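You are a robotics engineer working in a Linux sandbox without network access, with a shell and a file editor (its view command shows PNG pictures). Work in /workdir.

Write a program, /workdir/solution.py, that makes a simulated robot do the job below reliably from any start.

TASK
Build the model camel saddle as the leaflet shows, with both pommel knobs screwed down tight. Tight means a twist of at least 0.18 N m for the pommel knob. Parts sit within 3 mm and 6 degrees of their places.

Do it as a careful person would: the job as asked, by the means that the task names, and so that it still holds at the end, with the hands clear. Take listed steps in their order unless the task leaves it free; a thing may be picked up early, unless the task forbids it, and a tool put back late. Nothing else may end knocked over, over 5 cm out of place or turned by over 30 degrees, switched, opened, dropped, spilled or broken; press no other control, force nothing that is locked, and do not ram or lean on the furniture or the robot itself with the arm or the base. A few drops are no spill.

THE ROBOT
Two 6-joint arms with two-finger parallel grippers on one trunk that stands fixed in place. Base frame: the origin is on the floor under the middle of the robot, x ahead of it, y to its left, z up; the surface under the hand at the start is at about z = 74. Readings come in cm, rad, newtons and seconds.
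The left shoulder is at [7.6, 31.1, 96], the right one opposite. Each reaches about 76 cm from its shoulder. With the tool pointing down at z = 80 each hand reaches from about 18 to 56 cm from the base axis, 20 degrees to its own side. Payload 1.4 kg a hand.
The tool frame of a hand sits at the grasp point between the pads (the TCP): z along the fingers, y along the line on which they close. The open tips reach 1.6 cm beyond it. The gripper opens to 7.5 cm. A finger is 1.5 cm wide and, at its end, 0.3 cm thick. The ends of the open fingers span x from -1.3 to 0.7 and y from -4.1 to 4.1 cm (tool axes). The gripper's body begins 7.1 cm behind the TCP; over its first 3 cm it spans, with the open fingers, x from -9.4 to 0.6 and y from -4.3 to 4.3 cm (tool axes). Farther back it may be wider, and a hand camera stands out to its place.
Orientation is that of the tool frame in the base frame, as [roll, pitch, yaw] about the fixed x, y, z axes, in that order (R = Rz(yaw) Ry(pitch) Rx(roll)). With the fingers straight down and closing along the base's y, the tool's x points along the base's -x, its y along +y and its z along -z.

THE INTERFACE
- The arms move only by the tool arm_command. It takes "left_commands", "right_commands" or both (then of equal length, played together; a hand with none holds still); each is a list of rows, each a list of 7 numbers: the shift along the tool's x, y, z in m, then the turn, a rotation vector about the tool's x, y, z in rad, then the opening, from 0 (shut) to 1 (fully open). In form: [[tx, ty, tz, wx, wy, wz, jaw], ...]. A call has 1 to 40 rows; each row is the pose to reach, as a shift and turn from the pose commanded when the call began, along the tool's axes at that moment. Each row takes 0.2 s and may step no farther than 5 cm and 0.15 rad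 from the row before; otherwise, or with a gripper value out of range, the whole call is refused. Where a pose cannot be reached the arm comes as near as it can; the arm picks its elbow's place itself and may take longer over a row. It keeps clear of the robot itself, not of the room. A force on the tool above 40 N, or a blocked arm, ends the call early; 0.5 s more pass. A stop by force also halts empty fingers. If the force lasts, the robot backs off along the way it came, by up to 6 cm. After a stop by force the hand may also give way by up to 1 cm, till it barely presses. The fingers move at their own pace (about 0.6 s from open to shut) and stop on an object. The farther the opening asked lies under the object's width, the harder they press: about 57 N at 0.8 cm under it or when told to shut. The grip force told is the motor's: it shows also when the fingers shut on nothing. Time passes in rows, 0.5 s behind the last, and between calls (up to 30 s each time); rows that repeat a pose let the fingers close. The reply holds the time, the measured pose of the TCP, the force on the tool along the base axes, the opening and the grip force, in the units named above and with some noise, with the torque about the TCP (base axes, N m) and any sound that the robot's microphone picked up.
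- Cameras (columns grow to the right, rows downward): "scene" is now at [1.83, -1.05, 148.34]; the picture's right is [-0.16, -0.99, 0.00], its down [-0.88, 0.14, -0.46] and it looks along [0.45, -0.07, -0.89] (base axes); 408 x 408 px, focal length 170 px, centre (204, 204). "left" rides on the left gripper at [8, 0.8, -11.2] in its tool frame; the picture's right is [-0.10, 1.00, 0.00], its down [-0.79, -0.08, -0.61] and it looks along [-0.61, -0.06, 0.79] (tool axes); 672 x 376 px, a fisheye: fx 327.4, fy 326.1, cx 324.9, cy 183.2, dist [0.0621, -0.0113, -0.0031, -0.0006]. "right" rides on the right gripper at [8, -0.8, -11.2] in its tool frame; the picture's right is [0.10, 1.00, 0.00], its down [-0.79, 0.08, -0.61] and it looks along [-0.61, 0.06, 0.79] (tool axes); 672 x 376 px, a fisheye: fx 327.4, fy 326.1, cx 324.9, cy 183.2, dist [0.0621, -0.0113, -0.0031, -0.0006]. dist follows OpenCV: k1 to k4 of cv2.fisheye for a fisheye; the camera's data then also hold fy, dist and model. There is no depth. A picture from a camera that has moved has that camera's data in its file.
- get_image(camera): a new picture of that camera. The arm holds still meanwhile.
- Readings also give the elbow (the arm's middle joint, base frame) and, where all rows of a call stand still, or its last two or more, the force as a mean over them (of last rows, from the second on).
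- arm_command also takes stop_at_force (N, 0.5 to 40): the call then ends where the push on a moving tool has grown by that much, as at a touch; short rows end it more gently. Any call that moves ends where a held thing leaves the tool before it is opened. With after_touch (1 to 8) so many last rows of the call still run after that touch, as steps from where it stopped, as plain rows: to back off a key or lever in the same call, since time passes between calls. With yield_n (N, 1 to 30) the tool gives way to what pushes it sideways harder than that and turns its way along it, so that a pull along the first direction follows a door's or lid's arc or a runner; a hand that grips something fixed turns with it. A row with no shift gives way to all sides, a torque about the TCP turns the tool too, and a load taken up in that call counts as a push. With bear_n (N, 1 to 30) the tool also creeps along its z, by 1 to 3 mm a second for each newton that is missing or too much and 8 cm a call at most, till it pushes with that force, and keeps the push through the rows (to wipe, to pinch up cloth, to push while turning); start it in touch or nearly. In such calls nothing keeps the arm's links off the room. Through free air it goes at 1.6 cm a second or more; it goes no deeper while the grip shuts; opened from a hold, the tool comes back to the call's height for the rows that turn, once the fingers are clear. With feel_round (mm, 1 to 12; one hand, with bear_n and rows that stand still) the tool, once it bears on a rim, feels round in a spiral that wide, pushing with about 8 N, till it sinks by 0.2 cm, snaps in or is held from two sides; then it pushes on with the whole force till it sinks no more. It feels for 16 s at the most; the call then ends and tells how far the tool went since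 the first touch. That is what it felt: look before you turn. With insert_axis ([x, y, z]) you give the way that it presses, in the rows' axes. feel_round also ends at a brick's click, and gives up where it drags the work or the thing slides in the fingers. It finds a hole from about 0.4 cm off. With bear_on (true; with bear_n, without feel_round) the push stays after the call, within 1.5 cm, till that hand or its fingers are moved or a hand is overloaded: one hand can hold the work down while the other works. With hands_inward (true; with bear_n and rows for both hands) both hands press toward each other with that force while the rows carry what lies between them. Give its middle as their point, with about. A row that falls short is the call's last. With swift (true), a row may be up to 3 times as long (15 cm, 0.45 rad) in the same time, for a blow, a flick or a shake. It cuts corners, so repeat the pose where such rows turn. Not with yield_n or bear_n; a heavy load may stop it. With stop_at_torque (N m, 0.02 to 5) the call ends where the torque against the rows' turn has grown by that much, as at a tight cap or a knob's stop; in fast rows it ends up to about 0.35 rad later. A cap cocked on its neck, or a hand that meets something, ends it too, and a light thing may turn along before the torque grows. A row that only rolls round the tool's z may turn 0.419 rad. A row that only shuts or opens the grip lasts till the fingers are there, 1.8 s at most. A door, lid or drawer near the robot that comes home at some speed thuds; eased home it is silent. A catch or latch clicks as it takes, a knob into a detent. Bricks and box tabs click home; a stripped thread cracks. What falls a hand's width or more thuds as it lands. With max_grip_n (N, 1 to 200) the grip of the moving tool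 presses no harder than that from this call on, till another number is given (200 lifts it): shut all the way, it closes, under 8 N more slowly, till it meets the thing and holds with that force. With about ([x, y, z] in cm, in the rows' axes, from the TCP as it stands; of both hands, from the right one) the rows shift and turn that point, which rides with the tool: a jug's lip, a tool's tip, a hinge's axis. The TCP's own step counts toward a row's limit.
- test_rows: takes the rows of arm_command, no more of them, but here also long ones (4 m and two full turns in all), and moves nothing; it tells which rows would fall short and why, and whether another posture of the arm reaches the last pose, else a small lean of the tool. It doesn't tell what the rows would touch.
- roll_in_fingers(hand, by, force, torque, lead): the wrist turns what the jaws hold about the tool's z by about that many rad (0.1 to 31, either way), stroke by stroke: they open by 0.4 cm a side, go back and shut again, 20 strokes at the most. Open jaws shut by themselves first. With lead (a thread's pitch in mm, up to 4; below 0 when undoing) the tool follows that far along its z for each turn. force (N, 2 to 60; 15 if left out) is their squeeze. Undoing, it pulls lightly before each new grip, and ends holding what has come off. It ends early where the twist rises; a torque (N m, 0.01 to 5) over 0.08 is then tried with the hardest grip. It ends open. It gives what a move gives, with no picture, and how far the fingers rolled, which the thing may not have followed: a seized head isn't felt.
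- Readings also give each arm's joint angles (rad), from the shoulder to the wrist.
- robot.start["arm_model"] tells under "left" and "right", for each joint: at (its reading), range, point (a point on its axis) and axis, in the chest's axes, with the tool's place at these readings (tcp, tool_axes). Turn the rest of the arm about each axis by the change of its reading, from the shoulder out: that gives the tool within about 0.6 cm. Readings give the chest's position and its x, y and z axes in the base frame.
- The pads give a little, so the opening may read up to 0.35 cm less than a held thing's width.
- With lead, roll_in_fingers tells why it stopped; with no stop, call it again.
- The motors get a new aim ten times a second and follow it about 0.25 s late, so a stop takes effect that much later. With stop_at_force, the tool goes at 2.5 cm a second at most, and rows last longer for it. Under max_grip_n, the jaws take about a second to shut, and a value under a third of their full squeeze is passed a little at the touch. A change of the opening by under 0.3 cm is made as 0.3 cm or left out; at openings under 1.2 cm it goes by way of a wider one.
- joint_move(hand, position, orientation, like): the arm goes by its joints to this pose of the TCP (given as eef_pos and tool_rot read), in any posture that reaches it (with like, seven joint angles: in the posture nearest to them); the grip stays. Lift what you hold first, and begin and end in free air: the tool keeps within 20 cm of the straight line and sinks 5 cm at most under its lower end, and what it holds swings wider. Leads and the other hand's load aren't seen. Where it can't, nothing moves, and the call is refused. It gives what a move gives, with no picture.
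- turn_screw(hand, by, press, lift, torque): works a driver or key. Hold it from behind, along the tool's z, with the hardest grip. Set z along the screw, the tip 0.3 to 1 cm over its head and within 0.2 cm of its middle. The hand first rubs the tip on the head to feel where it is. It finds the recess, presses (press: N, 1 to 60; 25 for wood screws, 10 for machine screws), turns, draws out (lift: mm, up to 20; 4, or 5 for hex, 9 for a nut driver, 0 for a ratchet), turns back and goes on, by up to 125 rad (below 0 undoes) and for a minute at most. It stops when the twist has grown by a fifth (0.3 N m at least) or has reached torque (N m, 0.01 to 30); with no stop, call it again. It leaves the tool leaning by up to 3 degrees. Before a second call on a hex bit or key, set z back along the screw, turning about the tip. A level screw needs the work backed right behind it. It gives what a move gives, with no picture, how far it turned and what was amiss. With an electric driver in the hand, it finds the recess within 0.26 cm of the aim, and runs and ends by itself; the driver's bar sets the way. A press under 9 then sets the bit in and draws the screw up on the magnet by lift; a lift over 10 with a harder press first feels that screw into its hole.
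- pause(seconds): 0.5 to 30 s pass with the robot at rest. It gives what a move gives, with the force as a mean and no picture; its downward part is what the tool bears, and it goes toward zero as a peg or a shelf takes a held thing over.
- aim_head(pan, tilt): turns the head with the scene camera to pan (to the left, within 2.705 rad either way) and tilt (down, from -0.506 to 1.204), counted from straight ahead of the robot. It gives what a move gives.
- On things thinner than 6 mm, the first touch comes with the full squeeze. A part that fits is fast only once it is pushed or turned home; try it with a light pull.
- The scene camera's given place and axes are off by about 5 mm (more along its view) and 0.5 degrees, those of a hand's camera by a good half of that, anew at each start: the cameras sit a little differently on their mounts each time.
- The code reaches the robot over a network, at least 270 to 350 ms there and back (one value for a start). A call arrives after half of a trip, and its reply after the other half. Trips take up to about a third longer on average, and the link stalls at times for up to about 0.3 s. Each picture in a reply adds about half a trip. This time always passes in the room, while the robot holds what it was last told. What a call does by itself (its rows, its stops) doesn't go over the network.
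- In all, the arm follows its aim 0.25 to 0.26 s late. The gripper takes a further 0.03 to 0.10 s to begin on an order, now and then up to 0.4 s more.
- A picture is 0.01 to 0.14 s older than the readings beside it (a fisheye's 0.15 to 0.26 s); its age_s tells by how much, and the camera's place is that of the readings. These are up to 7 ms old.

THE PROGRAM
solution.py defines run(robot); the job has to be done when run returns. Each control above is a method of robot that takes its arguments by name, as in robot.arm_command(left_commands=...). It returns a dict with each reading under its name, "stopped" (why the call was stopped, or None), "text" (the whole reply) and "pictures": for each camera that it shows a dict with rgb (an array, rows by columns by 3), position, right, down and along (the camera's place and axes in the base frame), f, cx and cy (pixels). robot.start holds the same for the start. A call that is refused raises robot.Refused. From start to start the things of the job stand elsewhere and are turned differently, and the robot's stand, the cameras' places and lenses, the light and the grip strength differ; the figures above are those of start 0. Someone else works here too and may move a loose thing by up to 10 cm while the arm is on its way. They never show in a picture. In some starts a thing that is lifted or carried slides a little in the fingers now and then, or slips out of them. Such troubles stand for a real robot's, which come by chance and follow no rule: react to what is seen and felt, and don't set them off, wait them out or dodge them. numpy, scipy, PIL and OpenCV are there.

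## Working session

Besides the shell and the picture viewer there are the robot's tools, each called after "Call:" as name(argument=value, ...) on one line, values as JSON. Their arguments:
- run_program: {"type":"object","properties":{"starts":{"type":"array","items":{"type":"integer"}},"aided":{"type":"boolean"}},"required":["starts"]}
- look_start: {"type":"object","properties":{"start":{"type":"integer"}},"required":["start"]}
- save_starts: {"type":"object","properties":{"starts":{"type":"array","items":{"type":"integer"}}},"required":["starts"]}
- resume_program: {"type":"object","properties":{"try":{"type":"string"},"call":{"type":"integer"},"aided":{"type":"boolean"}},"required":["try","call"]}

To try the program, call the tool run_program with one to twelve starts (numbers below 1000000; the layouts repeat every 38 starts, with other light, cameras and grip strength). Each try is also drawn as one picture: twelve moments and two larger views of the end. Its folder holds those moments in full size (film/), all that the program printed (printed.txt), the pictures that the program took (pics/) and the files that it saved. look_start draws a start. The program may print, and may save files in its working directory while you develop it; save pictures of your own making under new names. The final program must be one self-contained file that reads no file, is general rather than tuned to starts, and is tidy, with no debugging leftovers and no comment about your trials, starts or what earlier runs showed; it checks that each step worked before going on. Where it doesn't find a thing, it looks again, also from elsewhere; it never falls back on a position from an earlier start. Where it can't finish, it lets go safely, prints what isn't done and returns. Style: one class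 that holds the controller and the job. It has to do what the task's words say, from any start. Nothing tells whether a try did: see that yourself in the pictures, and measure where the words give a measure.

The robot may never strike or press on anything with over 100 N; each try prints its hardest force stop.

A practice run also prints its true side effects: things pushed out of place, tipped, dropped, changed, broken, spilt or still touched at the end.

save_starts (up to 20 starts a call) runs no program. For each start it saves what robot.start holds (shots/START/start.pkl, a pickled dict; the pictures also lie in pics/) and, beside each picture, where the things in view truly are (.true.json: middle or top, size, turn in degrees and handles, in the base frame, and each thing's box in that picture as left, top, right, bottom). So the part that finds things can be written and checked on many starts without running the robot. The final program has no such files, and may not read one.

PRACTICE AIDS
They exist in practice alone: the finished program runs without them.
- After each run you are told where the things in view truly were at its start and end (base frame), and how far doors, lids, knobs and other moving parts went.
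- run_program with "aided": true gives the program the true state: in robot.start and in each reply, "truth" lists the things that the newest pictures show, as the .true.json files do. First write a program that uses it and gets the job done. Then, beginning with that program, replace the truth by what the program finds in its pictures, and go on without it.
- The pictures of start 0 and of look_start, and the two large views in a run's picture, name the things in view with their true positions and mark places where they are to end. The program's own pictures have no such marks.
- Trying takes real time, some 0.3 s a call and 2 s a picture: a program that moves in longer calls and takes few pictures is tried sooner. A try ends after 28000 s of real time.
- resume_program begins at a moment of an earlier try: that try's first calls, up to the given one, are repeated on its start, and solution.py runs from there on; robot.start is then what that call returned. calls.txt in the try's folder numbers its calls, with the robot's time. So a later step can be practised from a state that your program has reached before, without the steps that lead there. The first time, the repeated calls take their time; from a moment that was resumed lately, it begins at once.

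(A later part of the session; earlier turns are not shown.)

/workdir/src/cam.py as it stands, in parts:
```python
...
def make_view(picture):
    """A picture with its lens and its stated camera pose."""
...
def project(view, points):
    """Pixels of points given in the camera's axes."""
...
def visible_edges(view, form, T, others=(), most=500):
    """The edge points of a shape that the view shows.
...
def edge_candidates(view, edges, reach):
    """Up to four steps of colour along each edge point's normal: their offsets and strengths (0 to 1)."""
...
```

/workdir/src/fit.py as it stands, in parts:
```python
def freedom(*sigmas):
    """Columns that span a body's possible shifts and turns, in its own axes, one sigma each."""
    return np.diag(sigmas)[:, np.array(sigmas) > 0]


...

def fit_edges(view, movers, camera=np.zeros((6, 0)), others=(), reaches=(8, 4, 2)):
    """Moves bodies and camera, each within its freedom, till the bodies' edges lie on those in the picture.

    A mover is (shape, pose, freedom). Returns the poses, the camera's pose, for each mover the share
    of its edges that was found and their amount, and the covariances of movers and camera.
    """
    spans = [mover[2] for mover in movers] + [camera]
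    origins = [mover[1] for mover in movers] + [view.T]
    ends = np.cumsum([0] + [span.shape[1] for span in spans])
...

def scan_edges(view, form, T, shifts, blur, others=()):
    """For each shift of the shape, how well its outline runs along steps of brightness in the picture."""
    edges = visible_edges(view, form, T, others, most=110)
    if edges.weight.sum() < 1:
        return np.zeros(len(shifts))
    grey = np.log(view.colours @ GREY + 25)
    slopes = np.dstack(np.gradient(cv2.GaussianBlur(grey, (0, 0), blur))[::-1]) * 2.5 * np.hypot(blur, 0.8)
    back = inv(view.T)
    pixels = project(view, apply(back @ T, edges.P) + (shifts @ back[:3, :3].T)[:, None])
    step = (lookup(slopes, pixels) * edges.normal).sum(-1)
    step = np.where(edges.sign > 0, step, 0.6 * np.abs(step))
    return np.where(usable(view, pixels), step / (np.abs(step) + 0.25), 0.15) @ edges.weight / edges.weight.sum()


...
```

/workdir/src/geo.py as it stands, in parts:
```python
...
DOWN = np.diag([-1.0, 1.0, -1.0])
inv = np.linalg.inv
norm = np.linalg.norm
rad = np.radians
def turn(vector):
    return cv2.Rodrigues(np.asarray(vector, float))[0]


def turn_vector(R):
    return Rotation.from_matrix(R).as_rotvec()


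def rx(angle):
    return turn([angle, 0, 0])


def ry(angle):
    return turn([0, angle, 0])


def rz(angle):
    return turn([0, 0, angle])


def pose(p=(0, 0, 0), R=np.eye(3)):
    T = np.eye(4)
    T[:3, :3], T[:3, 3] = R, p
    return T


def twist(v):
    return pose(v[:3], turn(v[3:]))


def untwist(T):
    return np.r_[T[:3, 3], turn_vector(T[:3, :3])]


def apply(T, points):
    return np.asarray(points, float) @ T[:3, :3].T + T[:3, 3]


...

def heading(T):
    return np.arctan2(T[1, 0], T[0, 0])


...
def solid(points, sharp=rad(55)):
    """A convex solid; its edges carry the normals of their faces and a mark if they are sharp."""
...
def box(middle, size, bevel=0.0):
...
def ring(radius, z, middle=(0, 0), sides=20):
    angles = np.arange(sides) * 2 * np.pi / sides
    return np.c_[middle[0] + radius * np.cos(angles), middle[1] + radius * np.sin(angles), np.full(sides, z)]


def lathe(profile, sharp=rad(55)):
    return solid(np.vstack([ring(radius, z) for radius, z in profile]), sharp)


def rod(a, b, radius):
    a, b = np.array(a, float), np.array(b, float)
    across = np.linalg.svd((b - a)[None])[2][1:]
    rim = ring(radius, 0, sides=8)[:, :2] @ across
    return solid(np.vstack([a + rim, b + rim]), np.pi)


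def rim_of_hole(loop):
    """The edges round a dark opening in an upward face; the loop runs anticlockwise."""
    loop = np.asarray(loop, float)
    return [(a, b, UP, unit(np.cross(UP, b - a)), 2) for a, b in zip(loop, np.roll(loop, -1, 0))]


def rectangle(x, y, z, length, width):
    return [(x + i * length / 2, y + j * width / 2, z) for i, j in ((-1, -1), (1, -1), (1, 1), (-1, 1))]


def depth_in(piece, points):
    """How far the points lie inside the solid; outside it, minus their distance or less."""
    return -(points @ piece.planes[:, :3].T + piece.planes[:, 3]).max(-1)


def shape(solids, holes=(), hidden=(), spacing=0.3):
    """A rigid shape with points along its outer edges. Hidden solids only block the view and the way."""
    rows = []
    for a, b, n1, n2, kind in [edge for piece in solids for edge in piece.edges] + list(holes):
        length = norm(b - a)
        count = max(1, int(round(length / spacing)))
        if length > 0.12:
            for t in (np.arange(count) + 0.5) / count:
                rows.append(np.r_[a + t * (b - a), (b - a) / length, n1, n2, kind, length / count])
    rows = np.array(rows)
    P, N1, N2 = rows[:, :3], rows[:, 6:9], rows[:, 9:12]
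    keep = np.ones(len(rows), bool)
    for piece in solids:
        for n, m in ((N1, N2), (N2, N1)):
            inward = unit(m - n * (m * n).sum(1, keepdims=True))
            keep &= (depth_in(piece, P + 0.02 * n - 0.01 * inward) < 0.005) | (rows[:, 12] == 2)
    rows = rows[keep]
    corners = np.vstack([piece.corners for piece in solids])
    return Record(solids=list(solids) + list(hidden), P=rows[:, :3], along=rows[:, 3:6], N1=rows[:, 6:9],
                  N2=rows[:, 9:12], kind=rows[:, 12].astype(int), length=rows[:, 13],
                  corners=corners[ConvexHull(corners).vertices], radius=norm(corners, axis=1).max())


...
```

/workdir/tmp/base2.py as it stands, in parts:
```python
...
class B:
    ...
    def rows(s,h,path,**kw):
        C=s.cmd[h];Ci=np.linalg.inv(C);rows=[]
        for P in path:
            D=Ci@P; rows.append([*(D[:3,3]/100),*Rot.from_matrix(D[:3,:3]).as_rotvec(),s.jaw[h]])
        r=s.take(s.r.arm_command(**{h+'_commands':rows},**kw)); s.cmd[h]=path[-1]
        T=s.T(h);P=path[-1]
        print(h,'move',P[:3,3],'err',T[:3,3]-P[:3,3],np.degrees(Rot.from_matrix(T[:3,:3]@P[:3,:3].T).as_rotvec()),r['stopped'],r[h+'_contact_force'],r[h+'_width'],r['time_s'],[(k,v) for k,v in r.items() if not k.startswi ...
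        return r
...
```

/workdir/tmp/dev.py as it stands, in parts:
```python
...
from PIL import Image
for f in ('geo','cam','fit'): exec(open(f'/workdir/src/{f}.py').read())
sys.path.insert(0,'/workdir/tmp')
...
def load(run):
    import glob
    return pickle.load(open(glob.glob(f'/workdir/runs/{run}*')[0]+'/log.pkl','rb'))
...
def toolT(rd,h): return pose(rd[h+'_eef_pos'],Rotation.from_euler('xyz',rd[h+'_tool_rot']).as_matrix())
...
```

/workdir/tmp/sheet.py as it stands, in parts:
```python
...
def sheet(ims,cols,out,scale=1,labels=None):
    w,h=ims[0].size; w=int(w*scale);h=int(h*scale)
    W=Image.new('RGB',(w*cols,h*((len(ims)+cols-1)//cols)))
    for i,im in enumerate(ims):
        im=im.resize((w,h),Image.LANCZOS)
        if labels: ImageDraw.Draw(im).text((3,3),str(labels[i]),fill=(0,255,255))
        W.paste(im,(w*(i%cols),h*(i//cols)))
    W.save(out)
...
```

View /workdir/tmp/a.png

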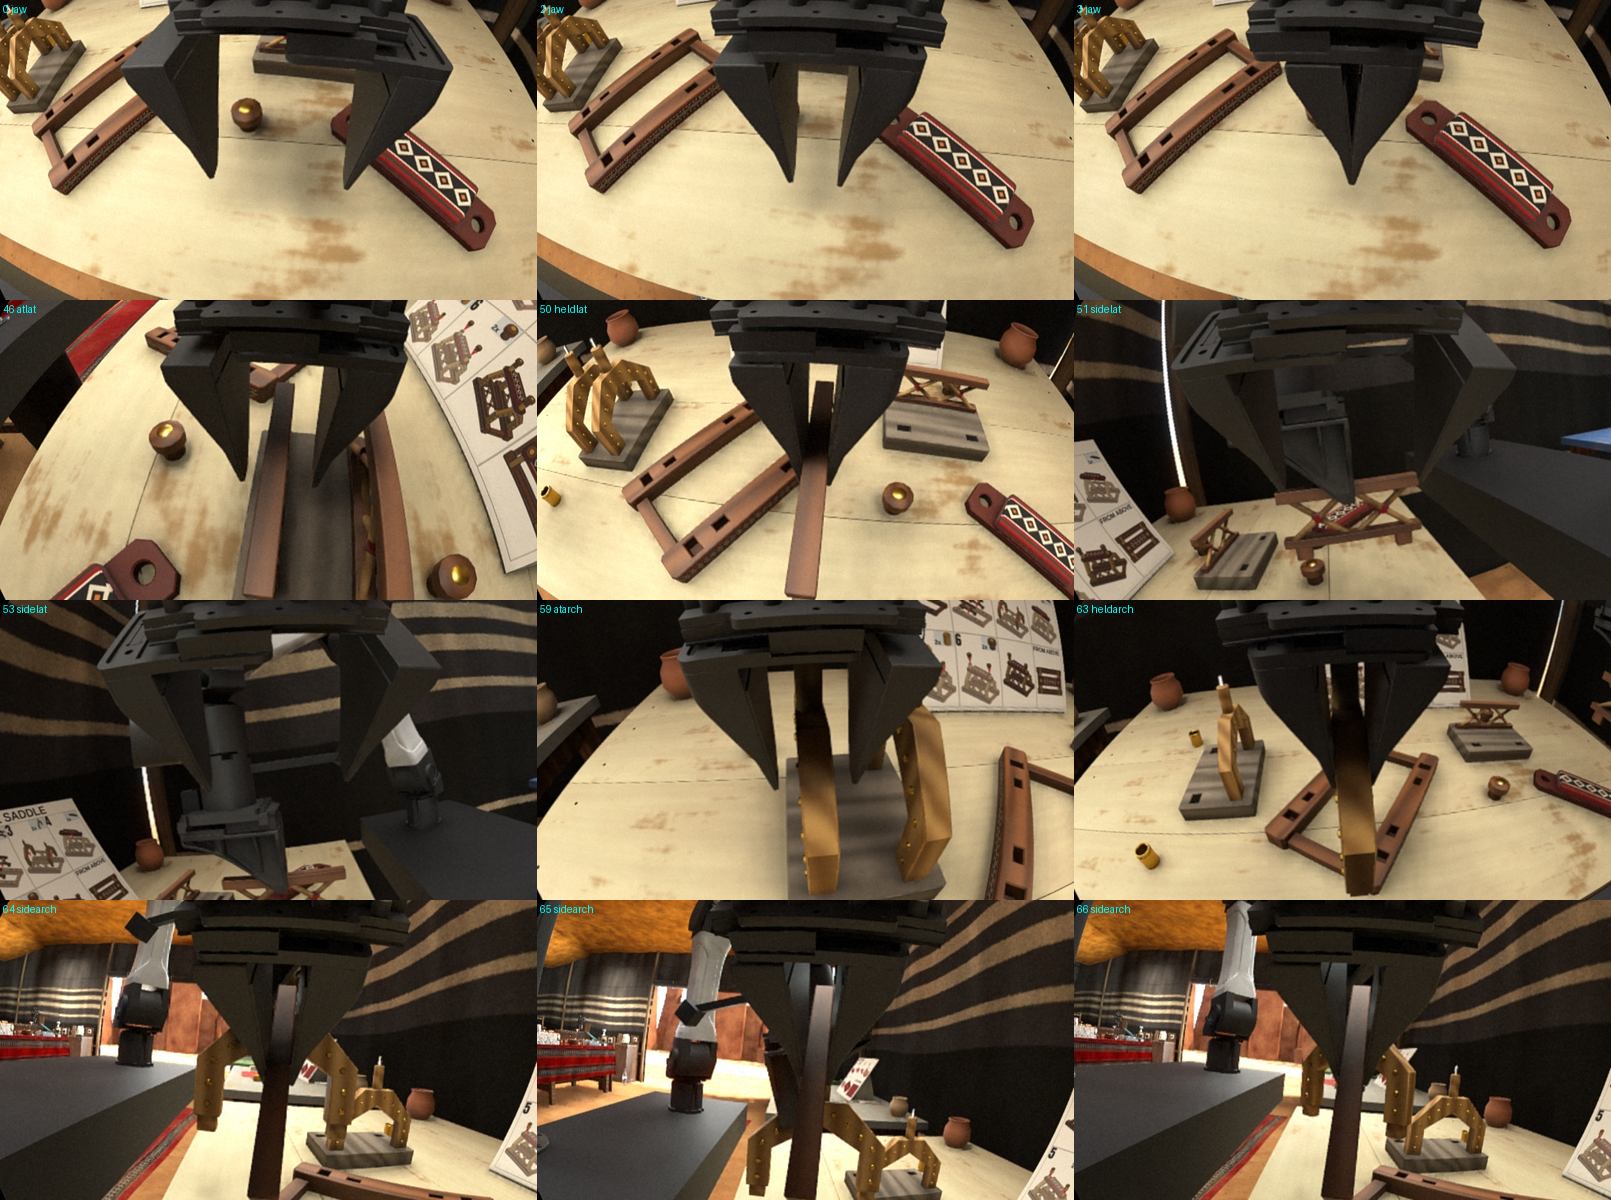

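```bash
cd /workdir/src && git init -q .. 2>/dev/null; mv geo.py 1_geo.py; mv cam.py 4_cam.py; mv fit.py 5_fit.py
python3 - <<'E'
s=open('1_geo.py').read()
s=s.replace('''def twist(v):
    return pose(v[:3], turn(v[3:]))
''','''def twist(v):
    """The pose reached by shifting and turning at once."""
    return pose(turn(v[3:] / 2) @ v[:3], turn(v[3:]))
''')
s=s.replace('''def heading(T):''','''def between(A, B, share):
    return pose(A[:3, 3] + share * (B[:3, 3] - A[:3, 3]),
                A[:3, :3] @ turn(share * turn_vector(A[:3, :3].T @ B[:3, :3])))


def gap(A, B):
    """The distance and the angle between two poses."""
    step = untwist(inv(A) @ B)
    return norm(step[:3]), norm(step[3:])


def heading(T):''')
s=s.replace('''    corners = np.vstack([piece.corners for piece in solids])
    return Record(solids=list(solids) + list(hidden), P=rows[:, :3], along=rows[:, 3:6], N1=rows[:, 6:9],
                  N2=rows[:, 9:12], kind=rows[:, 12].astype(int), length=rows[:, 13],
                  corners=corners[ConvexHull(corners).vertices], radius=norm(corners, axis=1).max())
''','''    solids = list(solids) + list(hidden)
    return Record(solids=solids, P=rows[:, :3], along=rows[:, 3:6], N1=rows[:, 6:9], N2=rows[:, 9:12],
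                  kind=rows[:, 12].astype(int), length=rows[:, 13], cloud=cloud_of(solids, 2.5 * spacing),
                  hull=solid(np.vstack([piece.corners for piece in solids])))
''')
s=s.replace('''def shape(solids''','''def cloud_of(solids, spacing):
    """Points on the surfaces of the solids."""
    points = []
    for piece in solids:
        axes = [np.linspace(a, b, int((b - a) / spacing) + 2)
                for a, b in zip(piece.corners.min(0), piece.corners.max(0))]
        grid = np.stack(np.meshgrid(*axes), -1).reshape(-1, 3)
        depth = depth_in(piece, grid)
        points += [np.linspace(a, b, int(norm(b - a) / spacing) + 2) for a, b, *_ in piece.edges]
        points.append(grid[(depth > -0.05) & (depth < 0.7 * spacing)])
    points = np.vstack(points)
    return points[np.unique(np.rint(points / (0.6 * spacing)), axis=0, return_index=True)[1]]


def shape(solids''')
open('1_geo.py','w').write(s)

s=open('5_fit.py').read()
a=s.index('def fit_edges');b=s.index('def scan_edges')
s=s[:a]+'''def fit_edges(view, movers, camera, others=(), reaches=(8, 4, 2)):
    """Moves bodies and camera till the bodies' edges lie on those in the picture.

    A mover is (shape, pose, span). A span, like `camera`, turns the common state (one sigma a unit)
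    into a shift and turn in the body's own axes. Returns the state, a root of its covariance, the poses
    and, for each mover, the amount of edge in view and the share of it that was found.
    """
    spans = [mover[2] for mover in movers] + [camera]
    origins = [mover[1] for mover in movers] + [view.T]
    state = np.zeros(camera.shape[1])
    view = Record(**vars(view))

    def placed():
        return [T @ twist(span @ state) for T, span in zip(origins, spans)]

    for reach in reaches:
        *poses, view.T = placed()
        bodies = [(mover[0], T) for mover, T in zip(movers, poses)]
        found = {}
        for i, (form, T) in enumerate(bodies):
            edges = visible_edges(view, form, T, bodies[:i] + bodies[i + 1:] + list(others))
            if len(edges.P):
                found[i] = (edges, *edge_candidates(view, edges, reach))
        for width in np.geomspace(reach * 0.6, max(reach * 0.25, 0.7), 4):
            *poses, view.T = placed()
            H, g = np.eye(len(state)), -state
            hits, amounts = np.zeros(len(movers)), np.zeros(len(movers))
            for i, (edges, place, strength) in found.items():
                to_camera = inv(view.T) @ poses[i]
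                X = apply(to_camera, edges.P)
                pixels = project(view, X)
                slope = ((project(view, X + 0.01 * np.eye(3)[:, None]) - pixels) * edges.normal).sum(-1).T * 100
                miss = place - ((pixels - edges.pixels) * edges.normal).sum(1, keepdims=True)
                belief = strength * np.exp(-0.5 * (miss / width) ** 2)
                weight = belief / (belief.sum(1, keepdims=True) + 0.15) * edges.weight[:, None] / (2 * width) ** 2
                own = slope @ to_camera[:3, :3]
                J = np.c_[own, np.cross(edges.P, own)] @ spans[i] - np.c_[slope, np.cross(X, slope)] @ camera
                H += J.T @ (J * weight.sum(1, keepdims=True))
                g = g + J.T @ (weight * miss).sum(1)
                amounts[i] = edges.weight.sum()
                hits[i] = edges.weight @ (strength * np.exp(-0.5 * miss ** 2)).max(1)
            state += np.linalg.solve(H, g)
    *poses, eye = placed()
    return Record(state=state, spread=inv(H), poses=poses, camera=eye, hits=hits, amounts=amounts,
                  share=hits.sum() / max(amounts.sum(), 1e-6), cost=state @ state)


def fit_one(view, form, T, span, others=(), reaches=(8, 4, 2)):
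    """Fits one body while the camera stays."""
    return fit_edges(view, [(form, T, span)], 0 * span, others, reaches)


'''+s[b:]
s=s.replace("the state, a root of its covariance, the poses","the state, its covariance, the poses")
open('5_fit.py','w').write(s)
E
cat > 2_parts.py <<'E'
# ---------------------------------------------------------------- the things

TABLE = 74.0
BOTH = (-1, 1)


def frame_shape():
    rails = [box([0, 6 * s, 1.2], [25, 3.36, 2.4], 0.35) for s in BOTH]
    bars = [box([10.97 * s, 0, 0.75], [1.84, 10, 1.36], 0.15) for s in BOTH]
    mortises = [edge for i in BOTH for j in BOTH for x, length, width in ((8.8, 1.44, 1.89), (5.0, 1.73, 1.06))
                for edge in rim_of_hole(rectangle(i * x, j * 6.0, 2.4, length, width))]
    return shape(rails + bars, mortises)


def lattice_shape():
    bars = [box([0, 0, 6.64], [13.5, 1.29, 1.1]), box([0, 0, 1.89], [13.5, 1.3, 0.78])]
    sticks = [rod([3.04 * s - 2.38 * t, 0, 2.31], [3.04 * s + 2.38 * t, 0, 6.11], 0.31) for s in BOTH for t in BOTH]
    return shape(bars + sticks, hidden=[box([5 * s, 0, 0.75], [1.6, 0.9, 1.5]) for s in BOTH])


def arch_shape():
    outlines = ([(4.84, 1.5), (7.16, 1.5), (7.16, 6.73), (4.84, 6.46), (4.84, 5.96)],
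                [(4.84, 5.96), (7.16, 6.73), (2.6, 11.28), (0, 11.28), (0, 9.0)])
    legs = [solid([(0.865 * t, s * y, z) for y, z in outline for t in BOTH]) for outline in outlines for s in BOTH]
    post = [lathe([(0.78, 11.2), (0.78, 15.0)]), lathe([(0.3, 14.9), (0.3, 16.35), (0.18, 16.55)])]
    return shape(legs + post, hidden=[box([0, 6 * s, 0.75], [1.3, 1.75, 1.5]) for s in BOTH])


def seat_shape():
    half = [(10.78, 0), (10.78, 1.69), (9.78, 2.69), (8.8, 2.69), (7.8, 2.69), (6.8, 2.69), (6.8, 0)]
    outer = half + [(x, -y) for x, y in half[5:0:-1]]
    inner = ring(0.93, 0, (8.8, 0), 12)[:, :2]
    ends = [solid([(s * x, y, z) for x, y in (outer[k - 1], outer[k], inner[k - 1], inner[k]) for z in (0, 1.02)])
            for k in range(12) for s in BOTH]
    return shape(ends + [box([0, 0, 0.51], [13.6, 5.38, 1.02]), box([0, 0, 1.65], [13.03, 5.13, 2], 0.45)])


def grasps(spots, pitches, yaw=0, best=0):
    """(cost, tool pose in the thing's axes) for each spot (x, y, z, cost) and forward pitch in degrees."""
    return [(spot[3] + abs(pitch - best) / 40, pose(spot[:3], rz(rad(yaw)) @ ry(-rad(pitch)) @ DOWN))
            for spot in spots for pitch in pitches]


def kind(name, form, turns=2, holds=(), width=0.0, entry=0.0, clear=0.0):
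    """`turns`: poses that look alike; `entry`: the depth of its fit; `clear`: the rise that frees it."""
    return Record(name=name, form=form, grasps=sorted(holds, key=lambda hold: hold[0]), width=width, entry=entry,
                  clear=clear, round=turns > 2,
                  turns=np.array([pose(R=rz(2 * np.pi * i / turns)) for i in range(turns)]))


FRAME = kind("frame", frame_shape(), width=3.2, clear=1.5,
             holds=grasps([(x, 6 * s, 2.0, abs(x) / 8) for x in (0, -3, 3, -6) for s in BOTH], (0, 20, 35, 50)))
LATTICE = kind("side lattice", lattice_shape(), width=1.22, entry=1.5, clear=1.5,
               holds=grasps([(x, 0, 6.6, abs(x) / 5) for x in (0, -2, -3.5, -5, 2)], (0, 10, 20, 30, 40, 50, 60),
                            best=10))
ARCH = kind("arch", arch_shape(), width=1.74, entry=1.5, clear=1.5,
            holds=grasps([(0, -3.5, 9.5, 0), (0, -2, 10.3, 0.3), (0, -5.2, 7.6, 0.6)], (0, 15, 25, 35, 45, 55),
                         yaw=90, best=15))
SEAT = kind("seat", seat_shape(), width=5.3, entry=3.75, clear=5.3,
            holds=grasps([(x, 0, 1.95, abs(x) / 5) for x in (0, -2, -4, 2)], (0, 10, 20, 30, 40, 50), best=5))
COLLAR = kind("collar", shape([lathe([(1.14, 0), (1.14, 2.95)])], rim_of_hole(ring(0.92, 2.95, sides=16))),
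              turns=16, width=2.25, entry=2.7, clear=4.2, holds=grasps([(0, 0, 2.3, 0)], (0, 15, 30, 45, 55)))
KNOB = kind("knob", shape([lathe([(1.13, 0), (1.13, 1.63)]),
                           lathe([(1.55, 1.53), (1.67, 1.8), (1.67, 2.76), (0.99, 3.14)], rad(80))]),
            turns=16, width=3.3, entry=1.2, clear=1.2, holds=grasps([(0, 0, 2.3, 0)], (0, 15, 30, 45, 55, 62)))
ARCH_RACK = kind("arch rack", shape([box([0, 0, 1.32], [11, 15.92, 2.64], 0.16)]))
LATTICE_RACK = kind("lattice rack", shape([box([0, 0, 1.28], [14.92, 9.9, 2.56])]))
LEAFLET = kind("leaflet", shape([solid([(21 * s, y, z) for s in BOTH
                                        for y, z in ((-9.6, 0), (9.6, 0), (2, 26.5), (3, 26.5))])], spacing=0.7), 1)

# Where parts stand in the axes of what carries them.
IN_RACK = {ARCH_RACK.name: (ARCH, [pose([3.2 * s, 0, 1.1]) for s in BOTH]),
           LATTICE_RACK.name: (LATTICE, [pose([0, 3.0 * s, 1.1]) for s in BOTH])}
STEPS = [(LATTICE, [pose([0, 6 * s, 0.9]) for s in BOTH]),
         (ARCH, [pose([8.8 * s, 0, 0.9]) for s in BOTH]),
         (SEAT, [pose([0, 0, 12.2])]),
         (COLLAR, [pose([8.8 * s, 0, 13.2]) for s in BOTH]),
         (KNOB, [pose([8.8 * s, 0, 16.2]) for s in BOTH])]
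E
cat > 3_arm.py <<'E'
# ---------------------------------------------------------------- the arm

UPPER_ARM, FOREARM, CRANK, WRIST = 26.4, np.hypot(24.5, 6), np.arctan2(6, 24.5), 7.4
HAND = np.array([4.4, 0, 16.63])
LOWEST = np.array([-2.5, -1.536, 0.035, -1.536, -1.536, -2.059])
HIGHEST = np.array([2.5, 2.059, 3.054, 1.536, 1.536, 2.059])
FULL_OPENING = 7.5


def shoulder_of(side):
    return np.array([6.0, 30.0 * side, 96.0])


def links_of(side, joints):
    """The elbow, the two wrist joints and the tool's axes."""
    swing, lift, bend, nod, tilt, roll = joints
    angles = np.array([lift, lift + bend - CRANK, lift + bend + nod])
    lengths = np.array([UPPER_ARM, FOREARM, WRIST])
    out, up = 2 + np.cumsum(lengths * np.sin(angles)), np.cumsum(lengths * np.cos(angles))
    points = shoulder_of(side) + np.array([out * np.cos(swing), out * np.sin(swing), up]).T
    return points, rz(swing) @ ry(angles[2] - np.pi) @ rx(tilt) @ rz(roll) @ DOWN


def tool_of(side, joints):
    points, R = links_of(side, joints)
    return pose(points[2] + R @ HAND, R)


def joints_of(side, T):
    """Joint angles for one or many tool poses; the elbow is straight where a pose is too far."""
    x, y, z = np.moveaxis(T[..., :3, 3] - T[..., :3, :3] @ HAND - shoulder_of(side), -1, 0)
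    swing = np.arctan2(y, x)
    c, s = np.cos(swing)[..., None], np.sin(swing)[..., None]
    first, second, third = np.moveaxis(T[..., :3, :3] @ DOWN, -2, 0)
    first, second = c * first + s * second, c * second - s * first
    lean = np.arctan2(first[..., 2], third[..., 2])
    out, up = np.hypot(x, y) - 2 + WRIST * np.sin(lean), z + WRIST * np.cos(lean)
    elbow = np.arccos(np.clip((out ** 2 + up ** 2 - UPPER_ARM ** 2 - FOREARM ** 2) / (2 * UPPER_ARM * FOREARM), -1, 1))
    lift = np.arctan2(out, up) - np.arctan2(FOREARM * np.sin(elbow), UPPER_ARM + FOREARM * np.cos(elbow))
    return np.stack([swing, lift, elbow + CRANK, lean + np.pi - lift - elbow - CRANK,
                     -np.arcsin(np.clip(second[..., 2], -1, 1)), np.arctan2(second[..., 0], second[..., 1])], -1)


def slack(joints):
    """How far the joints are from their limits and the elbow from being stretched."""
    return np.minimum(np.minimum(joints - LOWEST, HIGHEST - joints).min(-1), joints[..., 2] - CRANK - 0.35)


def finger_shape():
    """One finger, its pad at y = 0."""
    levels = [[(x, y, z) for x in (front, back) for y in (0, thickness)] for z, front, back, thickness in
              ((1.53, 0.63, -0.61, 0.26), (-1.39, 0.82, -2.71, 0.63), (-5.0, 0.88, -5.02, 2.07))]
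    form = shape([solid(levels[0] + levels[1], np.pi), solid(levels[1] + levels[2], np.pi)],
                 hidden=[box([-4.25, 1.3, -6.05], [10.3, 2.6, 2.1])], spacing=0.15)
    form.length[form.P[:, 2] < -4.3] = 0
    return form


FINGER = finger_shape()
PALM = box([-4.2, 0, -8.6], [10.8, 9.0, 3.2])
HAND_BODY = [PALM, box([-4.4, 0, -16], [7.4, 7.4, 12]),
             solid([(x, 2.3 * s, z) for s in BOTH
                    for x, z in ((10.6, -14), (10, -11.3), (7.2, -9.4), (-1, -10), (-1, -17))])]
BEAM = cloud_of([box([9, 0, 85], [12.6, 92, 9.4])], 2.5)


def finger_poses(width):
    return [pose([0, s * width / 2, 0], np.diag([1, s, 1])) for s in BOTH]


def hand_solids(width, load=None):
    """The planes and corners of the hand's solids in the tool's axes; `load` is a held (shape, pose)."""
    parts = [(piece, T) for piece in FINGER.solids for T in finger_poses(width)]
    parts += [(piece, np.eye(4)) for piece in HAND_BODY] + ([(load[0].hull, load[1])] if load else [])
    corners = [apply(T, piece.corners) for piece, T in parts]
    return Record(planes=[piece.planes @ inv(T) for piece, T in parts], corners=np.vstack(corners),
                  boxes=[(points.min(0), points.max(0)) for points in corners])


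def clearance(side, joints, hand, cloud, enough):
    """The arm's distance from the cloud and from the table, up to `enough`."""
    links, R = links_of(side, joints)
    tip = links[2] + R @ HAND
    room = min(enough, (hand.corners @ R[2]).min() + tip[2] - TABLE + 0.3)
    local = (cloud - tip) @ R
    local = local[((local > hand.corners.min(0) - room) & (local < hand.corners.max(0) + room)).all(1)]
    for planes, (low, high) in zip(hand.planes, hand.boxes):
        near = local[((local > low - room) & (local < high + room)).all(1)]
        if len(near):
            room = min(room, (near @ planes[:, :3].T + planes[:, 3]).max(1).min())
    high = cloud[cloud[:, 2] > links[:, 2].min() - 5 - room]
    for a, b, radius in ((links[0], links[1], 5.0), (links[1], links[2], 4.2)):
        if len(high):
            along = np.clip((high - a) @ (b - a) / ((b - a) @ (b - a)), 0, 1)
            room = min(room, norm(high - a - along[:, None] * (b - a), axis=1).min() - radius)
    return room


def arm_cloud(side, joints, hand):
    """Points on an arm and its hand, for the other arm to keep away from."""
    links, R = links_of(side, joints)
    spine = np.vstack([np.linspace(links[0], links[1], 9), links[2]])
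    skin = (spine[:, None] + 4.5 * np.vstack([np.eye(3), -np.eye(3)])).reshape(-1, 3)
    return np.vstack([skin] + [apply(tool_of(side, joints), np.stack(np.meshgrid(*np.linspace(low, high, 4).T), -1))
                               .reshape(-1, 3) for low, high in hand.boxes])
E
cat >> 4_cam.py <<'E'


def hidden_by_hand(view, mount, width):
    """The pixels of a hand camera that the fingers and the palm cover."""
    mask = np.zeros(view.rgb.shape[:2], np.uint8)
    racks = box([-3.7, 0, -8], [11.2, 8.8, 2.2])
    parts = [(piece, T) for piece in FINGER.solids for T in finger_poses(width)] + [(PALM, np.eye(4)), (racks, np.eye(4))]
    for piece, T in parts:
        points = np.vstack([np.linspace(a, b, 6) for a, b, *_ in piece.edges])
        cv2.fillConvexPoly(mask, cv2.convexHull(np.int32(project(view, apply(inv(mount) @ T, points)))), 1)
    return cv2.dilate(mask, np.ones((7, 7), np.uint8)) > 0
E
cd ..; sed -i "s|^for f in ('geo','cam','fit'): exec(open(f'/workdir/src/{f}.py').read())|import glob\nfor f in sorted(glob.glob('/workdir/src/[1-7]_*.py')): exec(compile(open(f).read(),f,'exec'))|" tmp/dev.py
cat > tmp/t.py <<'E'
import time;t0=time.time()
exec(open('tmp/dev.py').read())
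print(time.time()-t0,[(k.name,len(k.form.cloud),len(k.form.P),len(k.form.hull.planes)) for k in(FRAME,LATTICE,ARCH,SEAT,COLLAR,KNOB,ARCH_RACK,LATTICE_RACK,LEAFLET)],len(BEAM))
L=load('006');ims=[]
SD={'left':1,'right':-1}
mounts={}
for h,idx in(('right',(0,1,2,3)),('left',(4,5,6,7))):
    M=None;S=freedom(.17,.2,.35,.004,.004,.004)
    for i in idx:
        e=L[i];v=make_view(e['pic']);T=toolT(e['rd'],h)
        a=joints_of(SD[h],T);print(gap(tool_of(SD[h],a),T),a)
        if M is None:M=inv(T)@v.T;M0=M
        v.T=M;w=e['rd'][h+'_width']
        f=fit_edges(v,[(FINGER,F,0*S) for F in finger_poses(w)],S,reaches=(14,8,4,2) if M is M0 else (4,2))
        M=f.camera;S=S@np.linalg.cholesky(f.spread);print(h,f.share,untwist(inv(M0)@M)*[1,1,1,57,57,57],np.sqrt(np.diag(S@S.T))*[1,1,1,57,57,57])
        b=hidden_by_hand(v,M,w);im=(255*(v.rgb/255)**.6).astype(np.uint8);im[b&~cv2.erode(b.astype(np.uint8),np.ones((3,3))).astype(bool)]=(0,255,0);ims.append(Image.fromarray(im).rotate(180))
    mounts[h]=M
pickle.dump(mounts,open('tmp/mounts006.pkl','wb'))
sheet(ims,2,'tmp/a.png')
E
python3 tmp/t.py
```

```text
0.7618515491485596 [('frame', 1876, 3256, 62), ('side lattice', 576, 1020, 12), ('arch', 765, 816, 62), ('seat', 1446, 1028, 30), ('collar', 90, 256, 22), ('knob', 218, 400, 62), ('arch rack', 1030, 1224, 62), ('lattice rack', 834, 368, 6), ('leaflet', 1142, 456, 6)] 790
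(np.float64(0.0), np.float64(2.370716703953327e-16)) [ 0.27  0.25  2.08  0.98  0.04 -0.27]
right 0.7720769014387716 [ 0.21 -0.13 -0.06  0.04  0.09 -0.06] [0.05 0.04 0.04 0.18 0.2  0.13]
(np.float64(1.507288760336424e-14), np.float64(1.9559139362665761e-16)) [ 0.28  0.26  2.08  0.98  0.04 -0.27]
right 0.7612996116550127 [ 0.22 -0.11 -0.04  0.13  0.04 -0.03] [0.04 0.04 0.03 0.16 0.17 0.11]
(np.float64(5.0242958677880805e-15), np.float64(1.6017853656043655e-16)) [ 0.28  0.26  2.08  0.98  0.04 -0.28]
right 0.5892686273103691 [ 0.23 -0.07 -0.05  0.2  -0.01 -0.01] [0.04 0.03 0.03 0.15 0.14 0.09]
(np.float64(1.4210854715202004e-14), np.float64(2.7242869587054574e-16)) [ 0.28  0.26  2.08  0.98  0.05 -0.28]
right 0.592760416252123 [ 0.24 -0.08 -0.03  0.22 -0.02 -0.  ] [0.03 0.03 0.03 0.15 0.11 0.08]
(np.float64(2.0791723739534308e-14), np.float64(5.152813265518707e-16)) [-0.28  0.22  2.12  0.97 -0.05  0.27]
left 0.8199787685439462 [ 0.04  0.09  0.29  0.04  0.03 -0.06] [0.05 0.04 0.03 0.18 0.2  0.12]
(np.float64(1.2932072993408848e-14), np.float64(1.7665719929579847e-16)) [-0.28  0.22  2.12  0.97 -0.05  0.28]
left 0.6986199137173756 [ 0.    0.12  0.32  0.16  0.14 -0.1 ] [0.04 0.03 0.03 0.16 0.17 0.1 ]
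(np.float64(5.0242958677880805e-15), np.float64(1.244702783760196e-16)) [-0.28  0.22  2.12  0.97 -0.05  0.28]
left 0.5329479721130527 [-0.    0.14  0.31  0.22  0.18 -0.12] [0.04 0.03 0.03 0.15 0.14 0.09]
(np.float64(3.972054645195637e-15), np.float64(1.1420232273778887e-16)) [-0.29  0.22  2.12  0.97 -0.05  0.28]
left 0.5844620183987144 [-0.02  0.14  0.32  0.23  0.25 -0.15] [0.03 0.03 0.02 0.14 0.11 0.08]
```

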